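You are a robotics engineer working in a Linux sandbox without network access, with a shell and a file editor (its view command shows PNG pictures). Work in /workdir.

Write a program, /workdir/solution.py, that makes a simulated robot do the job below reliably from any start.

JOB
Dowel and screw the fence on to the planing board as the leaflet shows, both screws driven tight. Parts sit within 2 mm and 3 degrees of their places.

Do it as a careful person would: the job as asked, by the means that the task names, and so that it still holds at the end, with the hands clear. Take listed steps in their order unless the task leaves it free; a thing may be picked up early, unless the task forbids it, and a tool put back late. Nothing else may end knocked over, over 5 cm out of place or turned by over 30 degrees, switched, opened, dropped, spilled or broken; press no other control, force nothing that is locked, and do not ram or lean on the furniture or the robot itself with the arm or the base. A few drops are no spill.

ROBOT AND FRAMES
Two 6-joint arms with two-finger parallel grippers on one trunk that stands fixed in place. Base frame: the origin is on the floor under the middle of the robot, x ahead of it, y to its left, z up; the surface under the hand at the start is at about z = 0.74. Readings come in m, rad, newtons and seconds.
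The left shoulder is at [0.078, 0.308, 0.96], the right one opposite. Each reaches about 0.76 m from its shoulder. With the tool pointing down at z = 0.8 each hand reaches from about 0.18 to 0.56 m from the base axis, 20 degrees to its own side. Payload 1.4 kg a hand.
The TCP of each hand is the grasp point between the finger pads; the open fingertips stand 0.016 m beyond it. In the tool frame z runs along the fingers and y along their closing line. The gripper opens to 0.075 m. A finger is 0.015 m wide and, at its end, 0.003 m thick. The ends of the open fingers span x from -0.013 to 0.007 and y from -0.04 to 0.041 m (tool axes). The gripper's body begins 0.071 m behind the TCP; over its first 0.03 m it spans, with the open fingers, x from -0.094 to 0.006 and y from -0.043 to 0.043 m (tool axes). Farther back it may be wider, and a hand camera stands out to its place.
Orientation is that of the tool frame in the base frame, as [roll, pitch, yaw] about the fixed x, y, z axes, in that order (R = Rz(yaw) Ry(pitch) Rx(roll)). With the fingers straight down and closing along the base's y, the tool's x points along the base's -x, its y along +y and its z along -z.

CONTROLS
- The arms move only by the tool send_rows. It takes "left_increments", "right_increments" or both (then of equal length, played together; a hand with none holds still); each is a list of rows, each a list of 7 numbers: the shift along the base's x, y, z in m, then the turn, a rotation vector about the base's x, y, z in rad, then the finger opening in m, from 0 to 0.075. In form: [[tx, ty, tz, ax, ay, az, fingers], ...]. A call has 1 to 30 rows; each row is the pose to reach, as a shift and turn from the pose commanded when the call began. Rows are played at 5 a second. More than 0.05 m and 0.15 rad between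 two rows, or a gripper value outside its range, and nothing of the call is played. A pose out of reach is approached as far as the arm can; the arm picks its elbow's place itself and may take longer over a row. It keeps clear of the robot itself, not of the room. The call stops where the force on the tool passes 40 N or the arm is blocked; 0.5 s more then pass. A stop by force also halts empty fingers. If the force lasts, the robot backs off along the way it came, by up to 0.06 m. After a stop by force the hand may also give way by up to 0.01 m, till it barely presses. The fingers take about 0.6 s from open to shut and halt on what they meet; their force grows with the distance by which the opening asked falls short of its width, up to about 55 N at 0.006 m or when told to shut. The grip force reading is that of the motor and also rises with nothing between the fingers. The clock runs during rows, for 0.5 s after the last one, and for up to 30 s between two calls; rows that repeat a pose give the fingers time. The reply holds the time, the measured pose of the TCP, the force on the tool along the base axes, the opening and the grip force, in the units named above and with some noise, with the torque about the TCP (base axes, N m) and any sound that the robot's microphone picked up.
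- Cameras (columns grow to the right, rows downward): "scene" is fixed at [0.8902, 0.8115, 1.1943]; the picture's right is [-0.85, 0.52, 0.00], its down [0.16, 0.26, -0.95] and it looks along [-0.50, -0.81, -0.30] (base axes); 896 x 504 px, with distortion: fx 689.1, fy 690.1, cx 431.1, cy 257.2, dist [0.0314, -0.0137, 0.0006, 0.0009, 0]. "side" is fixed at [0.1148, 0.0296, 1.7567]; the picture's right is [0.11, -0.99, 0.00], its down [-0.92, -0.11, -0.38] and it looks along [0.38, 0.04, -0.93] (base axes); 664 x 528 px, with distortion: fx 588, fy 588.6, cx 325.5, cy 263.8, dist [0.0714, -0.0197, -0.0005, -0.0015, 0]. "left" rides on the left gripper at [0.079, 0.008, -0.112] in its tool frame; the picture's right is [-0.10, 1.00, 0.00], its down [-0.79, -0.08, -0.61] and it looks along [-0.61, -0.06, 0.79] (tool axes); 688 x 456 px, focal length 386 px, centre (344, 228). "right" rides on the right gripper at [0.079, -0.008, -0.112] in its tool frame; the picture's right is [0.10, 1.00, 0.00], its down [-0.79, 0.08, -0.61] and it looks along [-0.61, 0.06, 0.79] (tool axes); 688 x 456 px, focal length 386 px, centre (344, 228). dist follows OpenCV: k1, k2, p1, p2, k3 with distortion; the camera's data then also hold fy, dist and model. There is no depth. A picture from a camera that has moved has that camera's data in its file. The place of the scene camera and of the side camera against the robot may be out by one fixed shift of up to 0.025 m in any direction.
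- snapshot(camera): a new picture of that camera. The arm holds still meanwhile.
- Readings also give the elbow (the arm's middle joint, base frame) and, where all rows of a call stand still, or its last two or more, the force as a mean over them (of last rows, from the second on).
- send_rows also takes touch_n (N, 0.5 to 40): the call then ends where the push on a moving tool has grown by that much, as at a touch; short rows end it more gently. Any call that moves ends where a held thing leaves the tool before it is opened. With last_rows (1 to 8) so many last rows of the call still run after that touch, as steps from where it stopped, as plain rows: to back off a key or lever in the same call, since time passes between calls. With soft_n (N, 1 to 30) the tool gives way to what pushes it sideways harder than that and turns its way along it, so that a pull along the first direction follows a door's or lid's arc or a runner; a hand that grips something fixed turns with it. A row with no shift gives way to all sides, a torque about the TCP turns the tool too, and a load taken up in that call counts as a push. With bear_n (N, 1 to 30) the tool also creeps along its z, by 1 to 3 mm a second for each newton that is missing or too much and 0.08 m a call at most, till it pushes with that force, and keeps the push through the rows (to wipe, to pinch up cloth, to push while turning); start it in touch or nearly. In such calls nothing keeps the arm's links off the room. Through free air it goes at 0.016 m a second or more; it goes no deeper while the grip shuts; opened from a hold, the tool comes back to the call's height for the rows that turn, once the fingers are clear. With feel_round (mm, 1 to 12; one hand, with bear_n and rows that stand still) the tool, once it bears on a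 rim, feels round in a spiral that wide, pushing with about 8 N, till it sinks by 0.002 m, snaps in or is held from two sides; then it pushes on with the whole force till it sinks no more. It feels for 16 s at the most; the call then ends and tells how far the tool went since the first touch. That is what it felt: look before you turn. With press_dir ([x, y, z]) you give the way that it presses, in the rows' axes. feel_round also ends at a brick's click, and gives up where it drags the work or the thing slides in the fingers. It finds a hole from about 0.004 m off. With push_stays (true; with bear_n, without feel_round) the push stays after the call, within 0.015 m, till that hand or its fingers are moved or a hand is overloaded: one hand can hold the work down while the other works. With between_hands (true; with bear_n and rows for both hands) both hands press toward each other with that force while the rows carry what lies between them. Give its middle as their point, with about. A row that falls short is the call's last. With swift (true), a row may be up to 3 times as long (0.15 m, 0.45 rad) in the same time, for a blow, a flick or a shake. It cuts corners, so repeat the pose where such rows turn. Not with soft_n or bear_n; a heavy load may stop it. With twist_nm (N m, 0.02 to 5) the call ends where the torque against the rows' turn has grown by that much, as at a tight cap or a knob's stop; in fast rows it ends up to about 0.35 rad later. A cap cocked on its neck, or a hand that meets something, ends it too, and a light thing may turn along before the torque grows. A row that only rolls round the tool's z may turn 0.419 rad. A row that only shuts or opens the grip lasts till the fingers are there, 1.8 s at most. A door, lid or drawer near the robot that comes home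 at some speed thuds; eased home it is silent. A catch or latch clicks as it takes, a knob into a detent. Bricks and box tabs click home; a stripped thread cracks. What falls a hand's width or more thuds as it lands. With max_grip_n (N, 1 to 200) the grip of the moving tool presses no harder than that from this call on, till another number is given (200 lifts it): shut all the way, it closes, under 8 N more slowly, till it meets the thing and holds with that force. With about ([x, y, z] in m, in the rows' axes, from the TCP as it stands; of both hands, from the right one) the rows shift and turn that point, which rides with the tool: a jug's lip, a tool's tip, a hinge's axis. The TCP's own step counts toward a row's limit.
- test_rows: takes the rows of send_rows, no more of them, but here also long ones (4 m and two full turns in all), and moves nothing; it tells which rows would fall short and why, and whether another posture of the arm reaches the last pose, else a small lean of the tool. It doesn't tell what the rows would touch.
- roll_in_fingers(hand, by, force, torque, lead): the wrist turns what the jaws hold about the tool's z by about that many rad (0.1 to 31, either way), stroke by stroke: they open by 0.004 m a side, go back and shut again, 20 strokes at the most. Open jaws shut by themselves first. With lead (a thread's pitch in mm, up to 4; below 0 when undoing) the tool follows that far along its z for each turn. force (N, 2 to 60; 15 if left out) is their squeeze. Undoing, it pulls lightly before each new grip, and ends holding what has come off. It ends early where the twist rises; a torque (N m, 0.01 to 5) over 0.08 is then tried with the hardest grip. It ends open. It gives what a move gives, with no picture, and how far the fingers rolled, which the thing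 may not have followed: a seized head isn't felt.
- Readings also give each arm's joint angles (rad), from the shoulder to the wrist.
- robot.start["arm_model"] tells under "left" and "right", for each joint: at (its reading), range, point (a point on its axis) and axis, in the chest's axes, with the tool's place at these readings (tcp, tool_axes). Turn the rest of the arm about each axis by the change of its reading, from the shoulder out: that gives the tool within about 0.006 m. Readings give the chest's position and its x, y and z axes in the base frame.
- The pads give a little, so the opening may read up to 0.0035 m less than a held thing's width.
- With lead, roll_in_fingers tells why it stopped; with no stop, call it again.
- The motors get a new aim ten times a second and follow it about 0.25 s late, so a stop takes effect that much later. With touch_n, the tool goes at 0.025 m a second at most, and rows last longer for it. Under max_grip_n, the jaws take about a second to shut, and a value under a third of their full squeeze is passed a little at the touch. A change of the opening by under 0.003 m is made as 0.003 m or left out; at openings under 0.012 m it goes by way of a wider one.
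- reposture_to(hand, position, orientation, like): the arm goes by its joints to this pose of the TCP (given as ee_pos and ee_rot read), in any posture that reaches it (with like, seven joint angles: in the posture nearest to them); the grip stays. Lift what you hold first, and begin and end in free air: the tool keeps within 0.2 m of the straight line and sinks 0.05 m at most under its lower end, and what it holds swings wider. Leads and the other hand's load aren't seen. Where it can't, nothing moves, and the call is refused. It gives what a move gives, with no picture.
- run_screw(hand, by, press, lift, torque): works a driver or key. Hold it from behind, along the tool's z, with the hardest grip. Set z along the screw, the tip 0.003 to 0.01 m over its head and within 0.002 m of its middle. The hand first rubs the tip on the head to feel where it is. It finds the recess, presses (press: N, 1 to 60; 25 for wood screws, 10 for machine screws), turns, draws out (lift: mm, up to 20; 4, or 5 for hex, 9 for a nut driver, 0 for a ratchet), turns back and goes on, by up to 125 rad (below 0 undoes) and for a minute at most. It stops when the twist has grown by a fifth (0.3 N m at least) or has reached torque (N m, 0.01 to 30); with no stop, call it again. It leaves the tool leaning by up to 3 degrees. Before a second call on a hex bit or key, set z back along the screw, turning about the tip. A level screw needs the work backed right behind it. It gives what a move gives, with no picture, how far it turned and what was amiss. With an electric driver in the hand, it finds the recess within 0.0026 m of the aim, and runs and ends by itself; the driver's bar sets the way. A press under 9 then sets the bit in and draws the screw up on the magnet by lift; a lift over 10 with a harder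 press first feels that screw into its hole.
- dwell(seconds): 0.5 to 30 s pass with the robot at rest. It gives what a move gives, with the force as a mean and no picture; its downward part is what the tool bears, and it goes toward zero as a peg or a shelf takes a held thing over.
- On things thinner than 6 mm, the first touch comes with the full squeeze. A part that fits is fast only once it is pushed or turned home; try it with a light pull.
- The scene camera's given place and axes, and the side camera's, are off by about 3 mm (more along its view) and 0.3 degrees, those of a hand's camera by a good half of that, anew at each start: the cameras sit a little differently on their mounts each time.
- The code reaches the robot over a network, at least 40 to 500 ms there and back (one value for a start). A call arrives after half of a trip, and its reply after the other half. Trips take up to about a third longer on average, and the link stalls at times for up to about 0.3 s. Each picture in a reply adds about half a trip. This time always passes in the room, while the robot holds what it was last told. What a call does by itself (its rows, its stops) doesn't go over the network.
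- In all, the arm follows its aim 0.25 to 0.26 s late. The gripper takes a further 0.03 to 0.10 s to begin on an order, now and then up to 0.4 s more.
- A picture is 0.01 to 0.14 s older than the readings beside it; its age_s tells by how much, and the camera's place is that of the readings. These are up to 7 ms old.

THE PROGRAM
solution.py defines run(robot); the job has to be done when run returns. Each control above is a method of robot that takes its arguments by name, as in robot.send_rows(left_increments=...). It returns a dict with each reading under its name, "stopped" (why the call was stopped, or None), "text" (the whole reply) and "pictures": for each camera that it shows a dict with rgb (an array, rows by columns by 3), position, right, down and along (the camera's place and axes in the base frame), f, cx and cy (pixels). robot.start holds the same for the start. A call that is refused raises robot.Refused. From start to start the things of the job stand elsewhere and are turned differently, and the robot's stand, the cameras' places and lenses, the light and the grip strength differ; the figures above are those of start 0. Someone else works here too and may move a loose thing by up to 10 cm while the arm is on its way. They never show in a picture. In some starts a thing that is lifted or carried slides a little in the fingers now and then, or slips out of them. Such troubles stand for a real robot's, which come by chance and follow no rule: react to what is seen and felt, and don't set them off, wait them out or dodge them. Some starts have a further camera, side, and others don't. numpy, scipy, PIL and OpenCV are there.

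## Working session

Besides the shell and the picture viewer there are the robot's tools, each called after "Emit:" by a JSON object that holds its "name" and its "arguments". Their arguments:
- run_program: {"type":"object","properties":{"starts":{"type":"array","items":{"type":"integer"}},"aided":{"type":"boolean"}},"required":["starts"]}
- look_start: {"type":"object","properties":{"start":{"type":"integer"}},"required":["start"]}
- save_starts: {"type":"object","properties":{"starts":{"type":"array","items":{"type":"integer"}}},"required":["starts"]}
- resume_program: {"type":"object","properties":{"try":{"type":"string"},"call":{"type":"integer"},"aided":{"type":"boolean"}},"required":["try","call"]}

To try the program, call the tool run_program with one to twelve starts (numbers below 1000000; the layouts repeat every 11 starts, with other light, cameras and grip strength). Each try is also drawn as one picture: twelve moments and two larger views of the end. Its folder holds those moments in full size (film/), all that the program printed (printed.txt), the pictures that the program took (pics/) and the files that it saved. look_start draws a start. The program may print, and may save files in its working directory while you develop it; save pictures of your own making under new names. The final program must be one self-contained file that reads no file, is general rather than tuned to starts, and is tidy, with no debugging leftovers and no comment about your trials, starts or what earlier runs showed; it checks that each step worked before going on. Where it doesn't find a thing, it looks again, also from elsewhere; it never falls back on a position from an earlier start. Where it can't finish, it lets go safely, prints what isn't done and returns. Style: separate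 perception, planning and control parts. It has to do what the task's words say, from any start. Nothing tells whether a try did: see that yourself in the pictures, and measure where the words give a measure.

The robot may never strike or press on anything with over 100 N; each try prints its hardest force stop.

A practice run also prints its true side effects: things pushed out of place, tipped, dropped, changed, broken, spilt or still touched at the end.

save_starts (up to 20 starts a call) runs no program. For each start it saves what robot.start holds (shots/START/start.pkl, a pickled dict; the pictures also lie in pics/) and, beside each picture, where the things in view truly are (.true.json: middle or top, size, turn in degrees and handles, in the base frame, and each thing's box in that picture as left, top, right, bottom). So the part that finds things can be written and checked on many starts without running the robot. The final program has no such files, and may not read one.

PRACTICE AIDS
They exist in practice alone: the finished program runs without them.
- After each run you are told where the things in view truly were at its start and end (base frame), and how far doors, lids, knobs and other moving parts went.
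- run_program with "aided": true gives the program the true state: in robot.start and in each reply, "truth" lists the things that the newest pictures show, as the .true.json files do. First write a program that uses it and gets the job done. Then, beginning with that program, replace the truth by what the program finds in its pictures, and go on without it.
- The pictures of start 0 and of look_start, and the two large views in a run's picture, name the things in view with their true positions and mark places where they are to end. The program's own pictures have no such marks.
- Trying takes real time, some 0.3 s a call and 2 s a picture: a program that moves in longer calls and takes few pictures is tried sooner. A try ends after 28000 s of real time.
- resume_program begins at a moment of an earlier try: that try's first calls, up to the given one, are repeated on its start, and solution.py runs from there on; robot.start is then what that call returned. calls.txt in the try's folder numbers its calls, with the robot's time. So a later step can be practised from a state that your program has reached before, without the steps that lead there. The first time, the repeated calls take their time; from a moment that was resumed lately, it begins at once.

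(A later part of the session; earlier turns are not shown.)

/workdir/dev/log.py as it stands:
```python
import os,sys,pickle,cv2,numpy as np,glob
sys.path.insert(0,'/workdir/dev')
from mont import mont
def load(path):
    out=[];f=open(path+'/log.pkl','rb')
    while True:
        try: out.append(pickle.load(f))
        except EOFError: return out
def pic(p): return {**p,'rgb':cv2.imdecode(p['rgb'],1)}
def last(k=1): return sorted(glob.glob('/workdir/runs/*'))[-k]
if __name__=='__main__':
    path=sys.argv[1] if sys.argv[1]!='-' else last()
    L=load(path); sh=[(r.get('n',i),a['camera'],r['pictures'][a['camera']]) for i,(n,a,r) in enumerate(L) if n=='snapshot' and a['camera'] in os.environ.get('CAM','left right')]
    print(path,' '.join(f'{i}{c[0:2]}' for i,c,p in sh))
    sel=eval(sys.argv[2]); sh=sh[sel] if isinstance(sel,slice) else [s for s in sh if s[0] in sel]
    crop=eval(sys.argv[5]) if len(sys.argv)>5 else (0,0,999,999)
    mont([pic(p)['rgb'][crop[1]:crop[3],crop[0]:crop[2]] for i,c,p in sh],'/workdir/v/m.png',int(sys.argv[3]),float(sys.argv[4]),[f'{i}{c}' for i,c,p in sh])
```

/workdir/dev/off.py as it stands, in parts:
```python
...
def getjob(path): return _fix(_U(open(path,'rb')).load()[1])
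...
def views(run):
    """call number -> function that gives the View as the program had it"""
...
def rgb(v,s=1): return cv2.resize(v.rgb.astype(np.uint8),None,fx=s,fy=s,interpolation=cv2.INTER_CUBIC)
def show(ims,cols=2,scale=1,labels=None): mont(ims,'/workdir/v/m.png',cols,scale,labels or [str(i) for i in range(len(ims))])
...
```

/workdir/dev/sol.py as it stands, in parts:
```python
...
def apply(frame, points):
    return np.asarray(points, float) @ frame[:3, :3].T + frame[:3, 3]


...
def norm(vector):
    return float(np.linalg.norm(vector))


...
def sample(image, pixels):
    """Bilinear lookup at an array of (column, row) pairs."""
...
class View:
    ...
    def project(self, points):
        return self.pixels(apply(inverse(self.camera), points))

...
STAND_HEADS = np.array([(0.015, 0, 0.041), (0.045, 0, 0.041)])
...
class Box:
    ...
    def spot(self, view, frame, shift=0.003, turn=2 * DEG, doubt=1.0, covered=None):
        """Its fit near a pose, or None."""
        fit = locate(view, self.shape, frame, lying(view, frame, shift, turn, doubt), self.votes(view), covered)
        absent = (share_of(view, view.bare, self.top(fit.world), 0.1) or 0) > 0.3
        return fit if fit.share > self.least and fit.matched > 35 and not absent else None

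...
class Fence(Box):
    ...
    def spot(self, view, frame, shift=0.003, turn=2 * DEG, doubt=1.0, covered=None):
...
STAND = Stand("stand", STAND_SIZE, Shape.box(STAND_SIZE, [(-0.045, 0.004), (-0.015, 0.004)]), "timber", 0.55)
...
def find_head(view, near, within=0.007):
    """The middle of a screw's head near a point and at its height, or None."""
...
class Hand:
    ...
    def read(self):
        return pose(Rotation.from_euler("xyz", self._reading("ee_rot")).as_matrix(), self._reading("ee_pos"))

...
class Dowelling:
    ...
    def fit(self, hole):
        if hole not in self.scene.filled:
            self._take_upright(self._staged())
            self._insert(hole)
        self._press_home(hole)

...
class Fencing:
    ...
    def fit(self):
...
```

```bash
cd /workdir; cat src/30_plan.py
```

```text
# =============================================================================
# Planning: room for the hands, routes, viewpoints and grips
# =============================================================================

@functools.lru_cache(maxsize=None)
def hand_points(opening):
    """Points on the hand's skin in the tool frame; all but the fingers' carry a margin."""
    points = []
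    for z in (0.016, 0.012, 0.007, 0.0, -0.008, -0.016, -0.025, -0.034, -0.043, -0.052):
        thick, far = (np.interp(-z, -FINGER[:, 0], FINGER[:, k]) for k in (1, 2))
        points += [(x, sign * (opening / 2 + y), z)
                   for x in (FINGER_NEAR, (FINGER_NEAR + far) / 2, far) for y in (0, thick) for sign in (-1, 1)]
    wide = max(0.052, opening / 2 + 0.03)
    points += itertools.product(np.linspace(-0.096, 0.01, 5), np.linspace(-wide, wide, 7), (PALM, -0.104))
    ball = unit([way for way in itertools.product((-1, 0, 1), repeat=3) if any(way)])
    points += list(CAMERA + 0.019 * ball + np.sign(ball) * (0, 0.008, 0)) + [(x, 0, -0.1) for x in (0.03, 0.05)]
    return np.array(points)


class Space:
    """Tells how clear a hand and what it holds would be of the things on the bench, and of the other arm at its work."""

    ARMS_APART, ROBOT_FRONT, LIMB = 0.025, 0.135, 9

    def __init__(self, hand, heights, wall, other=None):
        self.hand, self.calibration = hand, hand.calibration
        self.heights, self.wall = heights, wall
        self.wide = cv2.dilate(heights, cv2.getStructuringElement(cv2.MORPH_ELLIPSE, (37, 37)))
        self.others = np.zeros((1, 3)), np.zeros(1)
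        if other:
            balls = [self._balls(other, raised(other.tool, height), other.asked, other.cargo) for height in (-0.04, 0, 0.03)]
            self.others = [np.concatenate(part) for part in zip(*balls)]

    @staticmethod
    def _above(heights, points):
        cells = np.clip(np.round(Plan.cells(points)).astype(int), 0, np.array(Plan.SHAPE) - 1)
        return float(np.min(points[:, 2] - TABLE - heights[cells[:, 0], cells[:, 1]]))

    def _balls(self, hand, tool, opening, cargo):
        """Centres and radii that cover an arm. The first few cover it from the elbow to the palm, with the wrist's motor."""
        _, joints, axes = hand.arm.chain(hand.arm.joints(self.calibration.nominal(hand.side, tool)))
        limb = np.r_[np.linspace(joints[2], joints[3], 5), joints[4] + np.outer((0, 0.035, 0.068), axes[4]), apply(tool, [(-0.044, 0, -0.125)])]
        parts = np.r_[[(-0.044, 0, -0.075), (-0.012, 0, -0.03), (0, 0, 0.005), CAMERA], cargo[::4]]
        radii = np.r_[[0.05] * self.LIMB, 0.07, 0.03 + opening / 2, 0.015 + opening / 2, 0.025, np.full(len(cargo[::4]), 0.02)]
        return np.r_[limb, apply(tool, parts)], radii

    def clearance(self, tool, opening, cargo=np.zeros((0, 3))):
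        centres, radii = self._balls(self.hand, tool, opening, cargo)
        apart = np.linalg.norm(centres[:, None] - self.others[0], axis=-1) - radii[:, None] - self.others[1]
        skin = apply(tool, np.r_[hand_points(round(opening, 3)), cargo])
        return min(self._above(self.heights, skin), self._above(self.wide, centres[:self.LIMB]) - 0.05,
                   apart.min() - self.ARMS_APART, skin[:, 0].min() - self.ROBOT_FRONT, np.min(centres[:, 1] - radii) - self.wall)

    def room(self, tool):
        return self.calibration.room(self.hand.side, tool)

    def allows(self, tool, opening, room=0.004, hover=HOVER):
        """Whether the hand can come straight down to a pose at which it touches something."""
        return (min(self.room(tool), self.room(raised(tool, hover))) > room
                and min(self.clearance(raised(tool, height), opening) for height in (0, hover)) > -0.0015)

    def route(self, goal, opening):
        """A dense path to the goal, straight in the joints where that is clear and by detours where not; or None."""
        hand, arm = self.hand, self.hand.arm
        base = self.calibration.base(hand.side)
        opening = max(opening, hand.opening)

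        def joints(tool):
            return np.clip(arm.joints(inverse(base) @ tool), arm.low + 0.04, arm.high - 0.04)

        ends = (hand.tool, goal)
        first, last = (arm.joints(inverse(base) @ tool) for tool in ends)
        spare = [self.clearance(tool, opening, hand.cargo) for tool in ends]
        random = np.random.default_rng(0)
        ways = [[first, last]]
        for lifts in itertools.product((0, 0.03, 0.07), repeat=2):
            inner = [joints(raised(tool, lift)) for tool, lift in zip(ends, lifts)]
            ways.append([first, *inner, last])
            for _ in range(25):
                via = np.clip((inner[0] + inner[1]) / 2 + random.normal(0, 0.35, 6), arm.low + 0.1, arm.high - 0.1)
                via[2] = max(via[2], 0.5)
                ways.append([first, inner[0], via, inner[1], last])
        weights = np.array([3, 3, 2, 1, 1, 0.5])
        ways.sort(key=lambda way: np.linalg.norm(np.diff(way, axis=0) * weights, axis=1).sum())
        for way in ways:
            path = [base @ arm.forward(q) for a, b in zip(way, way[1:])
                    for q in np.linspace(a, b, 2 + int(norm((b - a) * weights) / 0.1))[1:]]
            if all(self.clearance(tool, opening, hand.cargo) > self._needed(tool, ends, spare) for tool in path):
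                return path[:-1] + [goal]
        return None

    @staticmethod
    def _needed(tool, ends, spare):
        """The clearance wanted on the way; near its ends, no more than they have."""
        return min(0.022, *(own - 0.002 + 0.25 * max(0, gap(tool, end)[0] - 0.01) for end, own in zip(ends, spare)))

    def bearing(self, point):
        """The direction from the arm's base to a point."""
        way = point - self.hand.arm.base
        return np.arctan2(way[1], way[0])

    def turn(self, tool):
        """How far to the left of the arm's own direction the fingers point."""
        return wrap(np.arctan2(tool[1, 2], tool[0, 2]) - self.bearing(tool[:3, 3]))

    def viewpoint(self, eye, points, distance, yaw, tilt, spots=((0, -0.33), (-0.5, -0.1), (0.5, -0.1), (-0.55, 0.2), (0.55, 0.2))):
        """A pose from which the camera sees the points, with about that yaw and tilt; or None. Eye is a view of its own."""
        middle, options = np.mean(points, 0), []
        for turn, lean, spot, farther in itertools.product(np.arange(-120, 121, 15) * DEG, np.arange(-35, 56, 10) * DEG,
                                                           spots, (1, 1.2, 1.5, 0.85)):
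            rotation = aim(self.bearing(middle) + turn, lean)
            sight = eye.mount[:3, 3] + distance * farther * eye.mount[:3, :3] @ unit((*spot, 1))
            cost = abs(wrap(self.bearing(middle) + turn - yaw)) + 2 * abs(lean - tilt) + 1.5 * abs(farther - 1)
            options.append((cost, pose(rotation, middle - rotation @ sight)))
        best = (np.inf, None)
        for cost, tool in sorted(options, key=lambda option: option[0]):
            if cost >= best[0]:
                break
            if self.room(tool) > 0.008 and self.clearance(tool, 0) > 0.02:
                hidden = 1 - eye.shows(eye.project_held(apply(inverse(tool), points)), border=15).mean()
                best = min(best, (cost + 4 * hidden, tool), key=lambda option: option[0])
        return best[1]

    def outlooks(self, eye, points, target):
        """Poses from which the camera sees the points from the side."""
        found = []
        for turn, lean, spot, distance in itertools.product(np.arange(-90, 91, 15) * DEG, np.arange(15, 56, 10) * DEG,
                                                            ((-0.45, -0.25), (0.45, -0.25)), (0.17, 0.2, 0.24, 0.28, 0.33, 0.39, 0.46)):
            rotation = aim(self.bearing(target) + turn, lean)
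            ray = eye.mount[:3, :3] @ unit((*spot, 1))
            tool = pose(rotation, target - rotation @ (eye.mount[:3, 3] + distance * ray))
            if self.room(tool) > 0.008 and self.clearance(tool, 0) > 0.025:
                ray = rotation @ ray
                hidden = 1 - eye.shows(eye.project_held(apply(inverse(tool), points)), border=10).mean()
                found.append(Outlook(tool, np.arctan2(ray[1], ray[0]), distance * (1 + 3 * hidden + 2 * abs(ray[2] + 0.6))))
        return found


Outlook = collections.namedtuple("Outlook", "tool way error")


def best_outlook(outlooks, partners):
    """The outlook that fixes a point best together with one of the partners."""
    (_, ways, errors), (_, other_ways, other_errors) = zip(*outlooks), zip(*partners)
    doubt = np.hypot.outer(errors, other_errors) / (np.abs(np.sin(np.subtract.outer(ways, other_ways))) + 1e-6)
    return outlooks[np.argmin(doubt.min(1) - 0.01 * np.array(errors))]


def pinch(rotation, point):
    """The tool's pose with its lowest fingertip corner at a point."""
    return pose(rotation, point - rotation @ lowest_corner(rotation))


def lowest_corner(rotation):
    return min((np.array([x, 0, 0.0168]) for x in (FINGER_NEAR, -0.002)), key=lambda corner: (rotation @ corner)[2])


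class Grip:
    """A way to take a thing: the hand, the tool's pose, how wide it opens, and the opening's range when it holds."""

    def __init__(self, space, tool, opening, holding, cost=0.0, grounded=True, squeeze=HARDEST_GRIP, axis=1):
        self.space, self.hand, self.tool, self.squeeze, self.axis = space, space.hand, tool, squeeze, axis
        self.opening, self.holding, self.cost, self.grounded = opening, holding, cost, grounded

    def follow(self, before, after):
        """Moves the grip along with its thing. Tells whether it will still do."""
        needed = min(0.005, self.space.room(self.tool) - 0.002)
        self.tool = after @ inverse(before) @ self.tool
        return gap(before, after)[0] < 0.015 and self.space.room(self.tool) > needed

    def feasible(self):
        return self.space.allows(self.tool, self.opening, 0.002)

    def rated(self):
        """Its cost, which rises toward the edge of the workspace, and where a grip like it has missed."""
        missed = sum(np.all(np.less(gap(self.tool, tool), (0.01, 6 * DEG))) for tool in self.hand.missed)
        return self.cost + 0.03 / (0.004 + max(0.0, self.space.room(self.tool))) + 1.5 * missed


def ranked(grips):
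    return (grip for grip in sorted(grips, key=Grip.rated) if grip.feasible())


def dowel_grips(spaces, dowel):
    """Grips that carry a dowel as it lies: by its ends, or across it. A skewed grip swings it round as the fingers shut.

    They squeeze gently, so that a dowel that is badly caught doesn't shoot away.
    """
    ways = [(turn, 0, 0, 0, 0.046, (0.026, 0.033), 1.5) for turn in (90, -90)]
    for turn, skew, side, offset in itertools.product((0, 180), range(-50, 51, 10), (0, -12, 12, -20, 20, -27, 27), (0, 0.007)):
        if abs(skew) <= (30 if side or offset else 50):
            cost, swing = abs(skew) / 12 + (side / 10) ** 2 + 100 * offset, abs(np.sin(skew * DEG))
            ways.append((turn, skew, side, offset - 0.005 * swing, 0.024 + 0.03 * swing, (0.004, 0.016), cost))
    grips = []
    for space, tilt, (turn, skew, side, offset, opening, holding, cost) in itertools.product(spaces, (-25, 0, 15, 30, 40, 45, 48, 51, 53), ways):
        rotation = aim(yaw_of(dowel) + (turn + skew) * DEG, tilt * DEG, side * DEG)
        ground = apply(dowel @ pose(rot_z(turn * DEG)), (-offset, 0, abs(rotation[2, 1]) * opening / 2 - DOWEL_RADIUS))
        grips.append(Grip(space, pinch(rotation, ground), opening, holding, cost + abs(tilt - 25) / 25,
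                          squeeze=14, axis=int(abs(turn) != 90)))
    return ranked(grips)


def upright_grips(space, dowel):
    """Grips that hold a dowel by its rear half, so that the camera sees it end on and the wrist can set it upright."""
    ground = dowel[:3, 3] - UP * DOWEL_RADIUS
    return ranked(Grip(space, pinch(aim(yaw_of(dowel) + half, tilt * DEG), ground), 0.024, (0.004, 0.0095), abs(tilt - 58))
                  for half in (0, np.pi) for tilt in (58, 56))


def centred(held, axis=1):
    """A thing's pose in the tool frame once the fingers have squared it up, squeezing it along one of its axes."""
    squeezed = held[:3, axis]
    return pose(turn_between(squeezed, np.array([0, np.sign(squeezed[1]), 0])) @ held[:3, :3], held[:3, 3] * (1, 0, 1))


def dowel_places(bed):
    """Places on the bed from which a dowel can be taken with the camera hanging over the bed's near edge."""
    return [bed @ flat_pose(-0.005, y, turn * DEG, BED_SIZE[2] + DOWEL_RADIUS)
            for turn in (0, 15, -15, 30, -30) for y in (0.03, 0.06, 0.0, 0.09)]


def roomiest(space, tools, opening, hover):
    """Of the poses that are allowed, the one farthest inside the workspace."""
    rooms = [min(space.room(tool), space.room(raised(tool, hover))) for tool in tools]
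    for index in np.argsort(rooms)[::-1]:
        if space.allows(raised(tools[index], 0.003), opening, 0.004, hover):
            return tools[index]
    raise Trouble(f"the {space.hand.side} hand can't get there")


def upright_over(space, held, mouth):
    """The tool's pose with the held dowel upright and its end on a point."""
    standing = [pose(rot_z(yaw) @ rot_y(np.pi / 2), mouth + UP * DOWEL_LENGTH / 2) for yaw in np.arange(0, 360, 5) * DEG]
    return roomiest(space, [frame @ inverse(held) for frame in standing], 0.026, 0.025)


def fingertips_on(space, point, proud):
    """The tool's pose with the shut fingers' end on a point. They lean a little, so that the push goes through the wrist."""
    leans = itertools.product((0, 20, -20, 45, -45, 65, -65, 90), range(0, 45, 5))
    for turn, tilt in sorted(leans, key=lambda lean: abs(lean[0]) / 45 + abs(lean[1] - 16) / 5):
        rotation = aim(space.bearing(point) + turn * DEG, tilt * DEG)
        tool = pose(rotation, point - rotation @ FINGER_END)
        if space.allows(raised(tool, proud), 0, 0.015, 0.02):
            return tool
    raise Trouble(f"the {space.hand.side} hand can't get there")


def fingertips_beside(space, goal, bed):
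    """The tool's pose, turned as at the goal, with the shut fingers' end on the nearest free spot of the bed's top."""
    spots = apply(bed, patch(BED_STEP + 0.017, 0.08, -0.065, 0.0, BED_SIZE[2], 14))
    for shift in sorted(spots - apply(goal, FINGER_END), key=norm):
        if space.allows(shifted(goal, shift + UP * 0.003), 0.012, 0.01, 0.025):
            return shifted(goal, shift)
    raise Trouble(f"the {space.hand.side} hand can't get there")


def stays_clear(space, fence, places):
    """Whether the fence has room to slide to these places."""
    taken = (space.heights > fence[2, 3] - TABLE + 0.013) & ~Plan.footprint(fence, FENCE_SIZE + 0.01)
    return not any(taken[Plan.footprint(place, FENCE_SIZE)].any() for place in places)


def swings_clear(space, fence, pivot, angle):
    return stays_clear(space, fence, [turn_about(pivot, rot_z(turn)) @ fence for turn in np.linspace(0, angle, 4)[1:]])


def fence_grips(spaces, fence):
    """Grips across the fence that will do to carry it. A skewed one swings it round as the fingers shut, so it needs room."""
    level, grips = fence[2, 2] > 0.999, []
    for half, offset, skew in itertools.product((0, np.pi), (0, 0.02, 0.035, 0.05, -0.02, -0.035), (0, -12, 12, -22, 22, -30, 30)):
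        frame = fence @ pose(rot_z(half)) @ pose(place=(-offset, 0, 0))
        if skew and not (level and swings_clear(spaces[0], fence, frame[:3, 3], skew * DEG)):
            continue
        for space, tilt, height, opening in itertools.product(spaces, (-20, 0, 10, 20, 30, 38, 44, 48, 52, 56), (0, 0.007),
                                                              (0.075,) if skew else (0.058, 0.05)):
            tool = frame @ pinch(aim(skew * DEG, tilt * DEG), np.array([0.008 * bool(skew), 0, height]))
            cost = 40 * abs(offset) + abs(tilt - 20) / 20 + abs(skew) / 10 + 100 * height + 0.6 * (opening < 0.055)
            if space.room(tool) > 0:
                grips.append(Grip(space, tool, opening, (0.035, 0.046), cost, grounded=level and not height))
    return ranked(grips)


def seating_grips(space, fence, seat):
    """Grips across the fence's middle, clear of its foot, with which the hand can also set it on its seat."""
    grips = []
    for half, tilt in itertools.product((0, np.pi), (0, 10, 20, 30)):
        tool = fence @ pinch(aim(half, tilt * DEG), UP * 0.005)
        if any(space.room(seat @ pose(rot_z(turn)) @ inverse(fence) @ raised(tool, 0.02)) > 0.012 for turn in (0, np.pi)):
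            grips.append(Grip(space, tool, 0.058, (0.035, 0.043), abs(tilt - 10) / 20, grounded=False))
    return ranked(grips)


def awkwardness(spaces, fence):
    """A cost for how far off the fence lies from an arm, and how far from pointing at it."""
    return min(7 * abs(wrap(yaw_of(fence) - space.bearing(fence[:3, 3]), np.pi))
               + 150 * max(0.0, norm((fence[:3, 3] - space.hand.arm.base)[:2]) - 0.64) for space in spaces)


Nudge = collections.namedtuple("Nudge", "hand path outcome dragging")


def fence_drags(spaces, fence, stroke=0.035):
    """Strokes that drag the fence toward an arm. The shut fingers hook over its far edge, or else bear on its top, where
    they slip a good deal. The hand is rolled, which lets it lie flatter and reach farther."""
    for space, along in itertools.product(spaces, (0, 0.045, -0.045)):
        middle = apply(fence, (along, 0, FENCE_SIZE[2]))
        inward = unit((space.hand.arm.base - middle) * (1, 1, 0))
        if fence[2, 2] < 0.999 or not stays_clear(space, fence, [shifted(fence, inward * stroke * share) for share in (0.5, 1)]):
            continue
        edge = FENCE_SIZE[1] / 2 / max(0.5, abs(inward @ fence[:3, 1]))
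        for (beyond, gain), tilt, roll in itertools.product(((edge + 0.008, 0.8), (edge - 0.008, 0.35), (0, 0.3)),
                                                            (45, 52, 58, 63), (-70, 70, -90, 90)):
            start = pinch(aim(space.bearing(middle), tilt * DEG) @ rot_z(roll * DEG), middle - inward * beyond)
            path = [start, shifted(start, inward * stroke)]
            if all(space.allows(raised(tool, -0.004), 0) for tool in path):
                yield Nudge(space.hand, path, shifted(fence, inward * stroke * gain), True)
                break


def fence_nudges(spaces, fence):
    """Pushes with the shut fingers against one end of the fence. It swings about a point beyond its middle, or about
    its other end where something is in the way there."""
    for end, side, swing in itertools.product((1, -1), (1, -1), (14, 26, 38)):
        angle = -end * side * swing * DEG
        pivots = apply(fence, np.outer((0.026, 0.05, 0.07), (-end, 0, 0)))
        pivot = next((pivot for pivot in pivots if swings_clear(spaces[0], fence, pivot, angle)), None)
        if pivot is not None and fence[2, 2] > 0.999:
            turns = [turn_about(pivot, rot_z(turn)) for turn in np.linspace(0, angle, 6)]
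            spot = (end * 0.06, side * FENCE_SIZE[1] / 2)
            yield from itertools.islice(pushes(spaces, fence, spot, side * fence[:3, 1], turns), 1)


def fence_slides(spaces, fence):
    """Pushes against one end face, which get the fence out of a tight spot."""
    for end, stroke in itertools.product((1, -1), (0.04, 0.07)):
        slides = [pose(place=-end * way * fence[:3, 0]) for way in np.linspace(0, stroke, 6)]
        if fence[2, 2] > 0.999 and stays_clear(spaces[0], fence, [slides[-1] @ fence]):
            yield from itertools.islice(pushes(spaces, fence, (end * FENCE_SIZE[0] / 2, 0), end * fence[:3, 0], slides), 1)


def pushes(spaces, fence, spot, outward, motions, margin=0.005):
    """The ways to push the fence, over a spot on its foot, along with these motions; the plainest first."""
    leans = [*itertools.product((0, -15, 15, -30, 30), (25, 35, 42, 48, 52, 55), (0, -15, 15, -28, 28), [0]),
             *itertools.product([0], (48, 54), [0], (-45, 45, -90, 90))]
    leans.sort(key=lambda lean: np.abs(lean).sum())
    for height, (turn, tilt, side, roll), space in itertools.product((0.01, 0.016), leans, spaces):
        point = apply(fence, (*spot, height))
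        rotation = aim(space.bearing(point) + turn * DEG, tilt * DEG, side * DEG) @ rot_z(roll * DEG)
        starts = (pinch(rotation, point + back * outward) for back in np.arange(margin, 0.035, 0.002))
        start = next((tool for tool in starts if space.room(tool) < 0
                      or outside_box(fence, FENCE_SIZE, apply(tool, hand_points(0))) > margin), None)
        if start is not None:
            contact = apply(start, lowest_corner(rotation)) - margin * outward
            path = [start] + [pinch(rotation, apply(motion, contact)) for motion in motions]
            if all(space.allows(tool, 0, 0.006) for tool in path):
                yield Nudge(space.hand, path, motions[-1] @ fence, False)


def fence_places(bed):
    return [bed @ flat_pose(0.025, y, turn * DEG, BED_SIZE[2])
            for turn in (0, 15, -15, 30, -30, 45, -45, 60, -60) for y in (0.04, 0.07)]


def both_ways(places):
    return [place @ pose(rot_z(turn)) for place in places for turn in (0, np.pi)]


def staging(grips, thing, places, onward):
    """The first grip that can put a thing at one of the places, from which there is a way onward; and that place."""
    places = both_ways([place for place in places if onward(place)])
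    for grip in grips:
        for place in places:
            if grip.space.allows(place @ inverse(centred(inverse(grip.tool) @ thing, grip.axis)), grip.opening, 0.012):
                return grip, place
    return None, None


def driver_grip(space, driver):
    """A grip on the driver's body from the side, since the wrist can't reach over it."""
    tool = pose(aim(yaw_of(driver), 62 * DEG), apply(driver, UP * DRIVER_GRIP))
    return Grip(space, tool, 0.075, (0.034, 0.047), grounded=False)


def bit_over(space, held, point, turn, room=0.01):
    """The tool's pose with the held driver upright and its bit on a point, the fingers turned from the arm by about that much."""
    tools = [pose(rot_z(yaw), point) @ inverse(held) for yaw in np.arange(0, 360, 5) * DEG]
    for tool in sorted(tools, key=lambda tool: abs(space.turn(tool) - turn)):
        if space.allows(tool, 0.042, room, 0.05):
            return tool
    raise Trouble("the driver can't be brought there")


def upright(tool, held, point):
    """The pose nearest to the tool's that has the held driver upright and its bit on a point."""
    rotation = turn_between(tool[:3, :3] @ held[:3, 2], UP) @ tool[:3, :3]
    return pose(rotation, point - rotation @ held[:3, 3])
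```

```bash
cd /workdir; W=170 dev/n runs/075_start92 | grep -v -e " bed [0-9]" | tail -90; cat dev/e25.py; cat dev/off.py
```

```text
451 outlook -121.0 0.41 True
453 shaft 0.65
453 outlook -37.0 0.41 False
455 shaft 0.66
455 outlook -33.0 0.45 False
457 shaft 0.65
457 outlook -52.0 0.4 False
459 shaft 0.68
459 outlook -52.0 0.41 False
461 shaft 0.65
461 outlook -54.0 0.43 False
463 shaft 0.63
463 outlook -52.0 0.47 False
463 TROUBLE the left camera doesn't find the work measure_twice:2117 < _aim:2676 < _pick:2712 < fit:2567 < persist:2836
474 in hand [7.5 0.3 -5] [0.7 0.2 144.9]
517 shaft 0.66
517 outlook -37.0 0.41 False
519 shaft 0.65
519 outlook -33.0 0.45 False
521 shaft 0.68
521 outlook -52.0 0.4 False
523 shaft 0.64
523 outlook -52.0 0.41 False
525 shaft 0.65
525 outlook -41.0 0.52 False
527 shaft 0.68
527 outlook -30.0 0.58 True
529 shaft 0.75
529 outlook -108.0 0.4 True
529 aim [0.8 3]
548 shaft 0.74
548 outlook -121.0 0.41 True
550 shaft 0.65
550 outlook -37.0 0.41 False
552 shaft 0.64
552 outlook -33.0 0.45 False
554 shaft 0.68
554 outlook -51.0 0.4 False
556 shaft 0.66
556 outlook -52.0 0.41 False
558 shaft 0.66
558 outlook -54.0 0.43 False
560 shaft 0.65
560 outlook -52.0 0.48 False
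560 TROUBLE the left camera doesn't find the work measure_twice:2117 < _aim:2676 < _pick:2712 < fit:2567 < persist:2836
560 CHECKPOINT screw1
560 clock 886.2 ['screw 1']
569 shaft 0.61
569 outlook -37.0 0.41 False
571 shaft 0.62
571 outlook -33.0 0.45 False
573 shaft 0.67
573 outlook -51.0 0.4 False
575 shaft 0.64
575 outlook -52.0 0.41 False
577 shaft 0.71
577 outlook -26.0 0.57 False
579 shaft 0.64
579 outlook -41.0 0.52 False
581 shaft 0.7
581 outlook -29.0 0.58 True
581 TROUBLE the left camera doesn't find the work measure_twice:2117 < _aim:2676 < _pick:2712 < fit:2567 < persist:2836
590 in hand [6.2 1.8 -5] [-0 0.2 144.9]
597 shaft 0.66
597 outlook -37.0 0.41 False
599 shaft 0.64
599 outlook -33.0 0.45 False
601 shaft 0.7
601 outlook -52.0 0.4 False
603 shaft 0.7
603 outlook -52.0 0.41 False
605 shaft 0.68
605 outlook -41.0 0.52 False
607 shaft 0.74
607 outlook -30.0 0.58 True
609 shaft 0.73
609 outlook -108.0 0.4 True
609 aim [-1.8 1.8]
623 shaft 0.76
623 screw on bit 0.73
624 TROUBLE the driver can't be brought there bit_over:1715 < _carry:2625 < _insert:2733 < fit:2568 < persist:2836
635 TROUBLE the driver can't be brought there bit_over:1715 < _carry:2625 < _insert:2733 < fit:2568 < persist:2836
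642 TROUBLE the driver can't be brought there bit_over:1715 < _carry:2625 < _insert:2733 < fit:2568 < persist:2836
653 TROUBLE the driver can't be brought there bit_over:1715 < _carry:2625 < _insert:2733 < fit:2568 < persist:2836
653 CHECKPOINT screw2
653 clock 1033.8 ['screw 1', 'screw 2']
657 in hand [5.6 0.3 -5] [0.4 0 144.9]
672 TROUBLE the driver sticks in its block put_away:2814 < persist:2836
673 short lift 45.0 -10.6 [0 1.03 0.24 -0.17 -0.31 -0.06]
680 in hand [-0.4 0.3 -6.2] [-0.7 0.1 143.8]
@guarded
def run(robot):
    late=robot.start['clock']>950
    job=restore(robot,'/workdir/runs/069_start81/'+('screw2' if late else 'screw1')+'.pkl'); crew=job.crew; S=job.S
    if late:
        crew.link.readings.update(robot.start); h=crew.right; h._track([]); h.command=h.read; h.adrift=True
        note(h._reading('joint angles'))
    else:
        print(persist(functools.partial(S.fit,1),S.recover))
    print(persist(S.put_away,S.recover,3)); crew.withdraw()
import sys,pickle,json,glob; sys.path.insert(0,'/workdir/dev')
exec(''.join(open(f).read() for f in sorted(glob.glob('/workdir/src/*.py'))))
exec(open('/workdir/dev/harness.py').read())
from log import load,pic,last; from mont import mont
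def note(*a): print('  note',*a)
def getjob(path): return _fix(_U(open(path,'rb')).load()[1])
def allof(path):
    out=[];f=open(path,'rb')
    while True:
        try: out.append(pickle.load(f))
        except EOFError: return out
def views(run):
    """call number -> function that gives the View as the program had it"""
    L={r['n']:r for n,a,r in load(run)}; out={}
    S=load(sorted(glob.glob('/workdir/runs/018_start0'))[0])[0][2]
    if 'arm_model' in L[min(L)]: S=L[min(L)]
    kin={s:Kinematics(S['arm_model'][s],S['chest position']) for s in ('left','right')}
    for d in allof(run+'/views.pkl'):
        def make(d=d,cal=None):
            if cal is None: cal=Calibration(kin); cal.terms=d['terms']; cal.bench_colours=dict(d.get('bench',{}))
            v=View(pic(L[d['n']]['pictures'][d['side']]),d['read'],Posture(**d['posture']),d['opening'],cal); v.held=d['held']; return v
        out[d['n']]=make
    return out
def paint(v):
    im=v.rgb.copy()*.45
    for m,c in ((v.bench,(0,90,0)),(v.wood,(130,120,0)),(v.walnut,(140,0,0)),(v.floor,(0,0,130)),(v.gripper,(60,0,60))): im[m]+=c
    return im.clip(0,255).astype(np.uint8)
def dots(im,px,c,s=1,r=8):
    for p in np.reshape(px,(-1,2)):
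        if np.all(np.abs(p)<3000): cv2.circle(im,tuple(np.round((p+.5)*s*8-4).astype(int)),r,c,-1,cv2.LINE_AA,3)
    return im
def rgb(v,s=1): return cv2.resize(v.rgb.astype(np.uint8),None,fx=s,fy=s,interpolation=cv2.INTER_CUBIC)
def show(ims,cols=2,scale=1,labels=None): mont(ims,'/workdir/v/m.png',cols,scale,labels or [str(i) for i in range(len(ims))])
def layout(k):
    T={}
    for f in glob.glob(f'/workdir/shots/{k}/pics/*.true.json'):
        for t in json.load(open(f))['things']:
            L=T.setdefault(t['name'],[])
            if not any(np.allclose(t['centre'],u['centre'],atol=.002) for u in L): L.append(t)
    return T
def yawtilt(T):
    z=T[:3,2]; y=T[:3,1]; yaw=np.arctan2(-y[0],y[1]); f=np.array([np.cos(yaw),np.sin(yaw),0]); return dg([yaw,np.arctan2(z@f,-z[2])],0)
def truecrew(k):
    class R: pass
    R.start=pickle.load(open(f'/workdir/shots/{k}/start.pkl','rb')); crew=Crew(R); S=crew.scene; S.clutter[:]=0; S.green[:]=True
    T=pickle.load(open('/workdir/dev/layouts.pkl','rb'))[k]
    for n,L in T.items():
        for t in L:
            if 'size' not in t or 'foot_top_z' not in t: continue
            c=t['centre']; f=flat_pose(c[0],c[1],t['yaw']*DEG)
            if 'bed' in n: S.frames['bed']=flat_pose(c[0],c[1],wrap((t['yaw']-90)*DEG,np.pi))
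            elif 'fence' in n: S.frames['fence']=f
            elif n=='tool block': S.frames['block']=f
            elif n=='screw stand': S.frames['stand']=f
            elif 'dowel' in n: S.dowels.append(flat_pose(c[0],c[1],(t['yaw']+90)*DEG,.744))
            elif 'screw' in n or c[0]>1.1 or abs(c[1])>.58: continue
            else:
                m=Plan.footprint(f,np.array(t['size'])); S.clutter[m]=np.maximum(S.clutter[m],min(.048,t['foot_top_z'][1]-.74))
    W=T.get('wood screw',[])
    if S[STAND] is None and len(W)==2:
        a,b=sorted((np.array(w['centre']) for w in W),key=lambda c:c[0]); y=np.arctan2(*(b-a)[1::-1]); S.frames['stand']=flat_pose(*a[:2],y)@pose(place=(-.015,0,0))
    return crew
```

```bash
cd /workdir; cat src/20_view.py | sed -n 1,200p; ls runs/075_start92
```

```text
# =============================================================================
# Perception: pictures, and fitting the edges of known shapes to them
# =============================================================================

def sample(image, pixels):
    """Bilinear lookup at an array of (column, row) pairs."""
    pixels = np.asarray(pixels, np.float32)
    flat = pixels.reshape(-1, 2)
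    padded = np.zeros((-(-len(flat) // 1024) * 1024 or 1024, 2), np.float32)
    padded[:len(flat)] = flat
    found = cv2.remap(image, padded.reshape(-1, 1024, 2), None, cv2.INTER_LINEAR, borderMode=cv2.BORDER_REPLICATE)
    return found.reshape((-1,) + image.shape[2:])[:len(flat)].reshape(pixels.shape[:-1] + image.shape[2:])


def grow(mask, pixels):
    disc = cv2.getStructuringElement(cv2.MORPH_ELLIPSE, (2 * pixels + 1, 2 * pixels + 1))
    return cv2.dilate(mask.astype(np.uint8), disc) > 0


class View:
    """A hand camera's picture, with its colours told apart and the camera's calibrated pose."""

    def __init__(self, picture, read, posture, opening, calibration):
        self.side, self.posture, self.opening, self.calibration = posture.side, posture, opening, calibration
        self.rgb = picture["rgb"].astype(np.float32)
        self.linear = (self.rgb / 255) ** 2.2
        self.focal = picture["f"]
        self.centre = np.array([picture["cx"], picture["cy"]]) - 0.5
        self.size = np.array(self.rgb.shape[1::-1])
        u, _, v = np.linalg.svd(np.c_[picture["right"], picture["down"], picture["along"]])
        self.given_mount = inverse(read) @ pose(u @ v, picture["position"])
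        self.update()
        self.gripper = self._gripper_mask()
        self.hidden = grow(self.gripper, 5)
        self._classify()

    def update(self):
        """Takes over the latest calibration."""
        self.tool = self.calibration.true(self.posture)
        self.mount = self.calibration.mount(self.side, self.given_mount)
        self.camera = self.tool @ self.mount

    def pixels(self, in_camera):
        return self.focal * in_camera[..., :2] / np.maximum(in_camera[..., 2:], 1e-3) + self.centre

    def project(self, points):
        return self.pixels(apply(inverse(self.camera), points))

    def project_held(self, in_tool):
        return self.pixels(apply(inverse(self.mount), in_tool))

    def rays(self, pixels):
        flat = (np.asarray(pixels, float) - self.centre) / self.focal
        return unit(np.concatenate([flat, np.ones_like(flat[..., :1])], -1)) @ self.camera[:3, :3].T

    def on_level(self, pixels, height):
        """The points at that height which the pixels show."""
        rays = self.rays(pixels)
        return self.camera[:3, 3] + rays * ((height - self.camera[2, 3]) / np.minimum(rays[..., 2:], -1e-3))

    def shows(self, pixels, border=3):
        inside = np.all((pixels >= border) & (pixels <= self.size - 1 - border), -1)
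        return inside & (sample(self.hidden.astype(np.float32), pixels) < 0.5)

    def outline(self, pixels):
        """Mask of the convex hull of some pixels."""
        mask = np.zeros(self.rgb.shape[:2], np.uint8)
        corners = np.round(np.clip(np.reshape(pixels, (-1, 2)), -4000, 4000)).astype(np.int32)
        cv2.fillConvexPoly(mask, cv2.convexHull(corners), 1)
        return mask > 0

    def _gripper_mask(self):
        mask = self.outline(self.project_held(list(itertools.product((-0.094, FINGER_NEAR), (-0.046, 0.046), (-0.09, PALM)))))
        for sign in (-1, 1):
            for slab in zip(FINGER, FINGER[1:]):
                corners = [(x, sign * (self.opening / 2 + y), z)
                           for z, thick, far in slab for x in (far, FINGER_NEAR) for y in (0, thick)]
                mask |= self.outline(self.project_held(corners))
        return mask

    def _classify(self):
        """Colours as log ratios against the bench's green, which takes out the camera's cast."""
        smooth = cv2.GaussianBlur(self.rgb, (0, 0), 0.9) + 4
        red, blue = np.log(smooth[..., 0] / smooth[..., 1]), np.log(smooth[..., 2] / smooth[..., 1])
        palm = self.project_held(np.mgrid[0.006:0.007:1, -0.03:0.03:30j, -0.08:-0.072:6j].reshape(3, -1).T)
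        guess = (np.array([np.median(sample(red, palm)) - 0.17, np.median(sample(blue, palm)) - 0.23]),
                 3 * np.median(sample(smooth[..., 1].copy(), palm)))
        green, level = self.calibration.bench_colours.get(self.side, guess)
        for _ in range(5):
            near = (np.hypot(red - green[0], blue - green[1]) < 0.08) & ~self.hidden
            if near.sum() > 1500:
                green = np.array([red[near].mean(), blue[near].mean()])
                level = np.median(smooth[..., 1][near])
        if near.sum() > 40000 and self.tool[2, 2] < -0.95:
            self.calibration.bench_colours.setdefault(self.side, (green, level))
        self.red, self.blue = red - green[0], blue - green[1]
        self.light = np.log(smooth[..., 1] / level)
        self.blue[(smooth[..., 1] > 252) & (smooth[..., 2] < 235)] = 0.05
        bleached = (smooth[..., 0] > np.maximum(212, smooth[..., 1] - 1)) & (self.light > 0.35) & (self.blue < 0.17)
        self.red[bleached] = np.maximum(self.red[bleached], 0.2)  # Birch loses its red in bright light.
        seen = ~self.gripper
        self.bench = seen & (np.abs(self.red) < 0.11) & (self.blue < 0.16) & (self.blue > -0.3)
        self.floor = seen & (self.blue > 0.4) & (self.red < 0.1)
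        self.bare = self.bench | self.floor
        self.walnut = seen & (self.red + 0.85 * self.blue > 0.355) & (self.red > 0.19) & (self.blue < 0.31)
        self.walnut &= (self.red > 0.27) | (self.light > -0.35)  # Its sheen is greyish, but not dark.
        self.timber = self.walnut | (seen & (self.red > 0.16) & (self.blue < 0.2))
        self.wood = self.timber & ~self.walnut
        self.steel = seen & (self.blue > 0.09) & (self.red > 0.05) & (self.red - self.blue < 0.16) & (self.light > -0.55)
        self.green = seen & (self.red < -0.3) & (self.blue < 0.1)


class Shape:
    """Points along the sharp edges of a solid. Each has the normal of the face it bounds and a way out of that face."""

    def __init__(self):
        self.points, self.normals, self.outward = (np.zeros((0, 3)) for _ in range(3))
        self.rim = np.zeros(0, bool)
        self.sharp = True

    def _add(self, points, normal, outward, rim):
        self.points = np.r_[self.points, points]
        self.normals = np.r_[self.normals, np.broadcast_to(normal, points.shape)]
        self.outward = np.r_[self.outward, np.broadcast_to(outward, points.shape)]
        self.rim = np.r_[self.rim, np.full(len(points), rim)]

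    def edge(self, a, b, normal, outward, pitch=0.005):
        count = max(3, int(norm(np.subtract(b, a)) / pitch))
        share = (np.arange(count)[:, None] + 0.5) / count
        self._add(np.add(a, share * np.subtract(b, a)), normal, outward, False)

    def face(self, low, high, normal, pitch=0.005, skip=()):
        """The four edges of an axis-parallel face."""
        axes = [k for k in range(3) if normal[k] == 0]
        for across, along in (axes, axes[::-1]):
            for sign, level in ((-1, low[across]), (1, high[across])):
                a, b, outward = np.array(low, float), np.array(high, float), np.eye(3)[across] * sign
                a[across] = b[across] = level
                if not any(np.allclose(outward, way) for way in skip):
                    self.edge(a, b, normal, outward, pitch)

    def creases(self, eye):
        """Which points lie between two faces that the eye sees."""
        return self.sharp & (np.sum(unit(eye - self.points) * self.outward, 1) > 0.2)

    def hole(self, centre, radius, count=12):
        angles = np.arange(count) * 2 * np.pi / count
        ring = np.c_[np.cos(angles), np.sin(angles), np.zeros(count)]
        self._add(np.add(centre, radius * ring), UP, -ring, True)

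    @classmethod
    def box(cls, size, holes=(), pitch=0.004):
        """A box that stands on the origin, with holes (x, radius) along the middle of its top."""
        shape = cls()
        x, y, z = size * (0.5, 0.5, 1)
        shape.face((-x, -y, z), (x, y, z), UP, pitch)
        for sign in (-1, 1):
            shape.face((sign * x, -y, 0), (sign * x, y, z), (sign, 0, 0), 2 * pitch, skip=[UP])
            shape.face((-x, sign * y, 0), (x, sign * y, z), (0, sign, 0), 2 * pitch, skip=[UP])
        for along, radius in holes:
            shape.hole((along, 0, z), radius)
        return shape

    @classmethod
    def rod(cls, eye, radius, length):
        """The outline of a round rod along x, as an eye at that place sees it."""
        shape, axis = cls(), np.array([1.0, 0, 0])
        shape.sharp = False
        toward = unit(eye * (0, 1, 1))
        side = np.cross(axis, toward)
        angles = np.linspace(-1, 1, 5)[:, None]
        for sign in (-1, 1):
            half = axis * (length / 2 - 0.001)
            shape.edge(sign * radius * side - half, sign * radius * side + half, toward, sign * side, 0.002)
            ring = np.cos(angles) * toward + np.sin(angles) * side
            end = sign * axis * (length / 2 - 0.0004)
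            if sign * unit(eye - end)[0] > 0.1:
                shape._add(end - radius * ring, sign * axis, -ring, False)
            else:
                shape._add(end + radius * ring, ring, sign * axis, False)
        return shape


class Fit:
    """A shape's pose in the tool frame, and how well the picture bears it out."""

    def __init__(self, view, in_tool, information, expected, matched, scatter):
        self.in_tool, self.information, self.world = in_tool, information, view.tool @ in_tool
        self.expected, self.matched, self.scatter = expected, matched, scatter
        self.share = matched / max(expected, 1)
        self.score = matched * self.share


def find_edges(view, pixels, across, reach, inside, outside):
    """Looks along each normal for the step from an inside to an outside mask; gives its offset and whether it was found."""
    steps = np.arange(-reach - 3, reach + 3.01, 0.5)
    line = pixels[:, None] + steps[None, :, None] * across[:, None]
    along = across[:, None, ::-1] * [1, -1]
    colour = sum(sample(view.linear, line + k * along) for k in (-1, 0, 1)) / 3
calls.txt
dowel1.pkl
dowel2.pkl
film
film.png
findingtheparts.pkl
log.pkl
notes.txt
pics
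printed.txt
screw1.pkl
screw2.pkl
solution.py
thefence.pkl
views.pkl
```

```bash
cd /workdir; cat > dev/t60.py <<'E'
exec(open('/workdir/dev/off.py').read())
run='/workdir/runs/075_start92'
V=views(run); job=getjob(run+'/screw1.pkl'); S=job.crew.scene
ims=[];lab=[]
for n in (451,453,457,463,527,529):
    v=V[n](); fit=STAND.spot(v,S[STAND]); fr=fit.world if fit else S[STAND]
    p=v.project(apply(fr,[(0.03,0,0.04)]))[0].astype(int)
    x0,y0=max(0,p[0]-70),max(0,p[1]-50)
    im=rgb(v)[y0:y0+100,x0:x0+140]; ims.append(cv2.resize(im,None,fx=3,fy=3,interpolation=cv2.INTER_CUBIC))
    lab.append(f"{n} {fit is not None} "+str([find_head(v,h,0.003) is not None for h in apply(fr,STAND_HEADS)]))
    b=np.clip(v.blue[y0:y0+100,x0:x0+140]*400+128,0,255).astype(np.uint8); ims.append(cv2.resize(np.dstack([b]*3),None,fx=3,fy=3,interpolation=cv2.INTER_CUBIC)); lab.append('blue')
show(ims,4,1,lab)
E
python3 dev/t60.py
```

```text
(no output)
```

View /workdir/v/m.png

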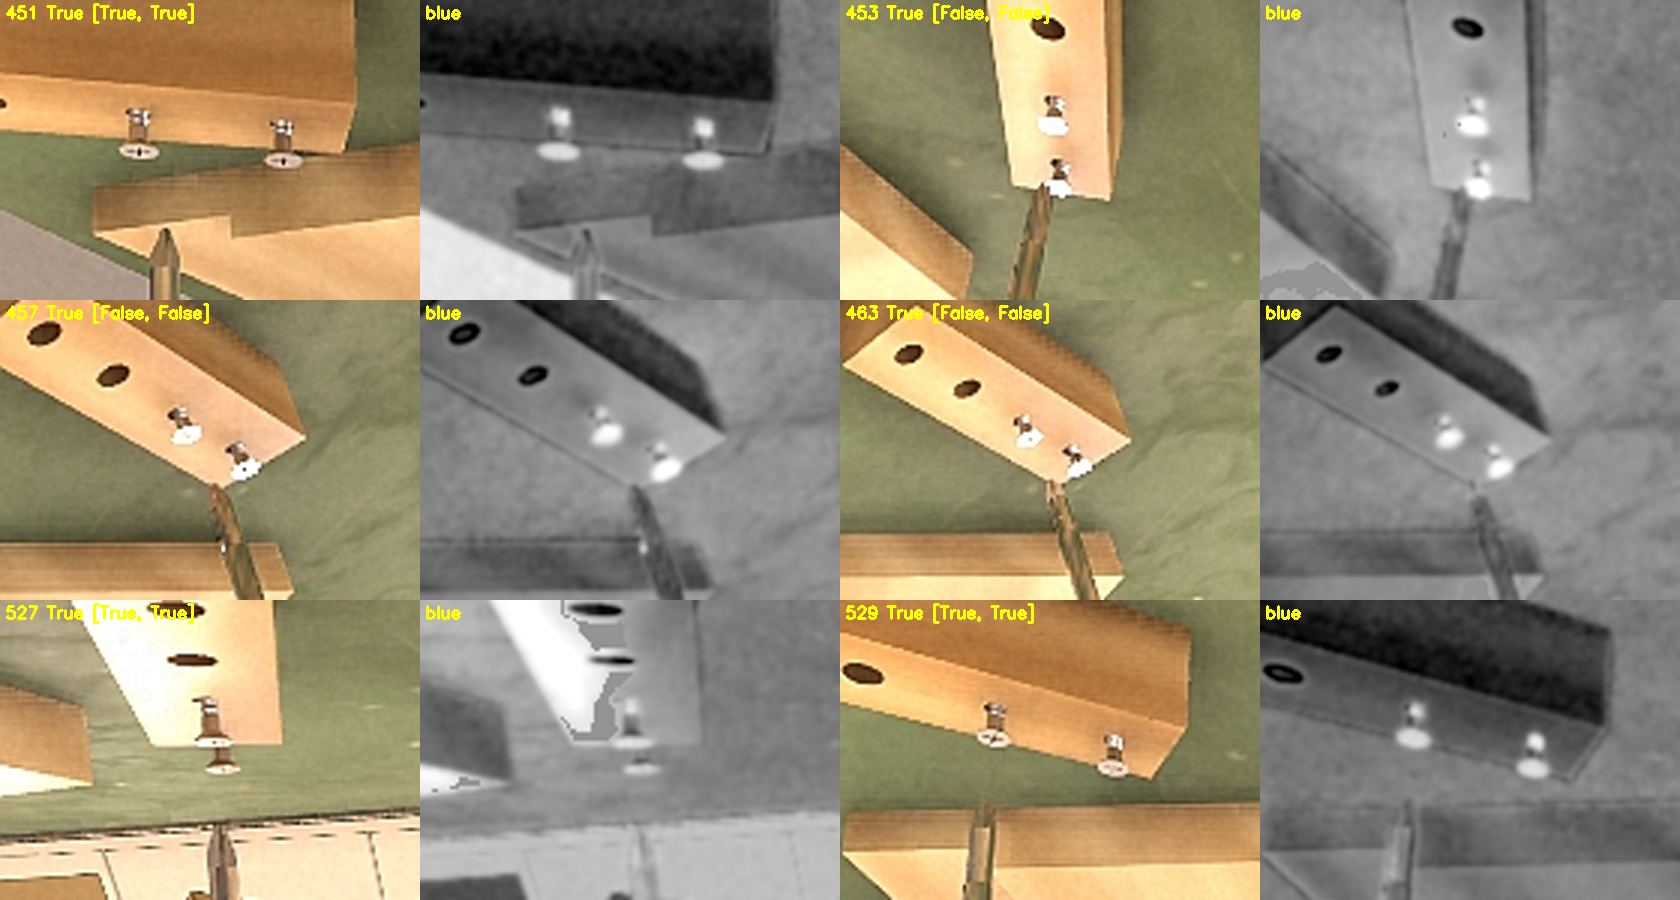

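```bash
cd /workdir; cat > dev/t61.py <<'E'
exec(open('/workdir/dev/off.py').read())
run='/workdir/runs/075_start92'
V=views(run); job=getjob(run+'/screw1.pkl'); S=job.crew.scene
for n in (451,453,457,463,527,529):
    v=V[n](); fit=STAND.spot(v,S[STAND]); fr=fit.world if fit else S[STAND]
    for h in apply(fr,STAND_HEADS):
        cell=.0005; span=22
        grid = np.stack(np.mgrid[-span:span + 1, -span:span + 1], -1) * cell
        px = v.project(h + np.pad(grid, ((0, 0), (0, 0), (0, 1))))
        r=np.linalg.norm(grid,axis=-1); disc=r<.003; ring=(r>.0052)&(r<.0076)
        f=lambda im,m: round(float(np.median(sample(im.astype(np.float32),px)[m])),2)
        g=lambda im,m: round(float(np.mean(sample(im.astype(np.float32),px)[m])),2)
        print(n,'disc red',f(v.red,disc),'blue',f(v.blue,disc),'light',f(v.light,disc),'steel',g(v.steel,disc),'| ring red',f(v.red,ring),'blue',f(v.blue,ring),'steel',g(v.steel,ring))
E
python3 dev/t61.py; grep -n "steel\|find_head" src/*.py
```

```text
451 disc red 0.11 blue 0.22 light 0.24 steel 1.0 | ring red 0.01 blue -0.01 steel 0.02
451 disc red 0.14 blue 0.22 light 0.2 steel 1.0 | ring red 0.23 blue -0.02 steel 0.06
453 disc red -0.0 blue 0.34 light 0.51 steel 0.0 | ring red 0.2 blue 0.13 steel 0.94
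453 disc red -0.0 blue 0.34 light 0.45 steel 0.13 | ring red 0.15 blue 0.15 steel 0.69
457 disc red -0.0 blue 0.29 light 0.58 steel 0.03 | ring red 0.2 blue 0.07 steel 0.31
457 disc red -0.01 blue 0.32 light 0.54 steel 0.01 | ring red 0.15 blue 0.11 steel 0.44
463 disc red -0.01 blue 0.29 light 0.46 steel 0.0 | ring red 0.2 blue 0.08 steel 0.35
463 disc red -0.01 blue 0.31 light 0.45 steel 0.01 | ring red 0.1 blue 0.12 steel 0.42
527 disc red 0.02 blue 0.22 light 0.39 steel 0.18 | ring red 0.13 blue 0.1 steel 0.38
527 disc red 0.05 blue 0.18 light 0.35 steel 0.39 | ring red 0.0 blue 0.05 steel 0.06
529 disc red 0.1 blue 0.22 light 0.14 steel 0.98 | ring red 0.16 blue -0.03 steel 0.01
529 disc red 0.1 blue 0.23 light 0.18 steel 1.0 | ring red 0.18 blue -0.02 steel 0.03
src/20_view.py:110:        self.steel = seen & (self.blue > 0.09) & (self.red > 0.05) & (self.red - self.blue < 0.16) & (self.light > -0.55)
src/22_things.py:158:        return self.plausible(view, frame) and any(find_head(view, head) is not None for head in apply(frame, STAND_HEADS))
src/22_things.py:161:        found = search_box(views, lambda view: 1.0 * (view.timber | view.steel) - view.bare, self.size, 40)
src/22_things.py:200:def find_head(view, near, within=0.007):
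src/22_things.py:210:    grey = sample(grow(view.steel, 1) * np.clip((view.blue - 0.02) / 0.18, 0, 1), pixels)
src/22_things.py:372:    """How far across the line of sight the bit is from where it is expected, or None. Bare steel shows by its edges."""
src/50_job.py:498:            head, _ = self._aim(STAND, spot, lambda view, point: find_head(view, point, 0.003))
src/50_job.py:506:            if find_head(view, apply(self.scene[STAND], spot)) is None:
```

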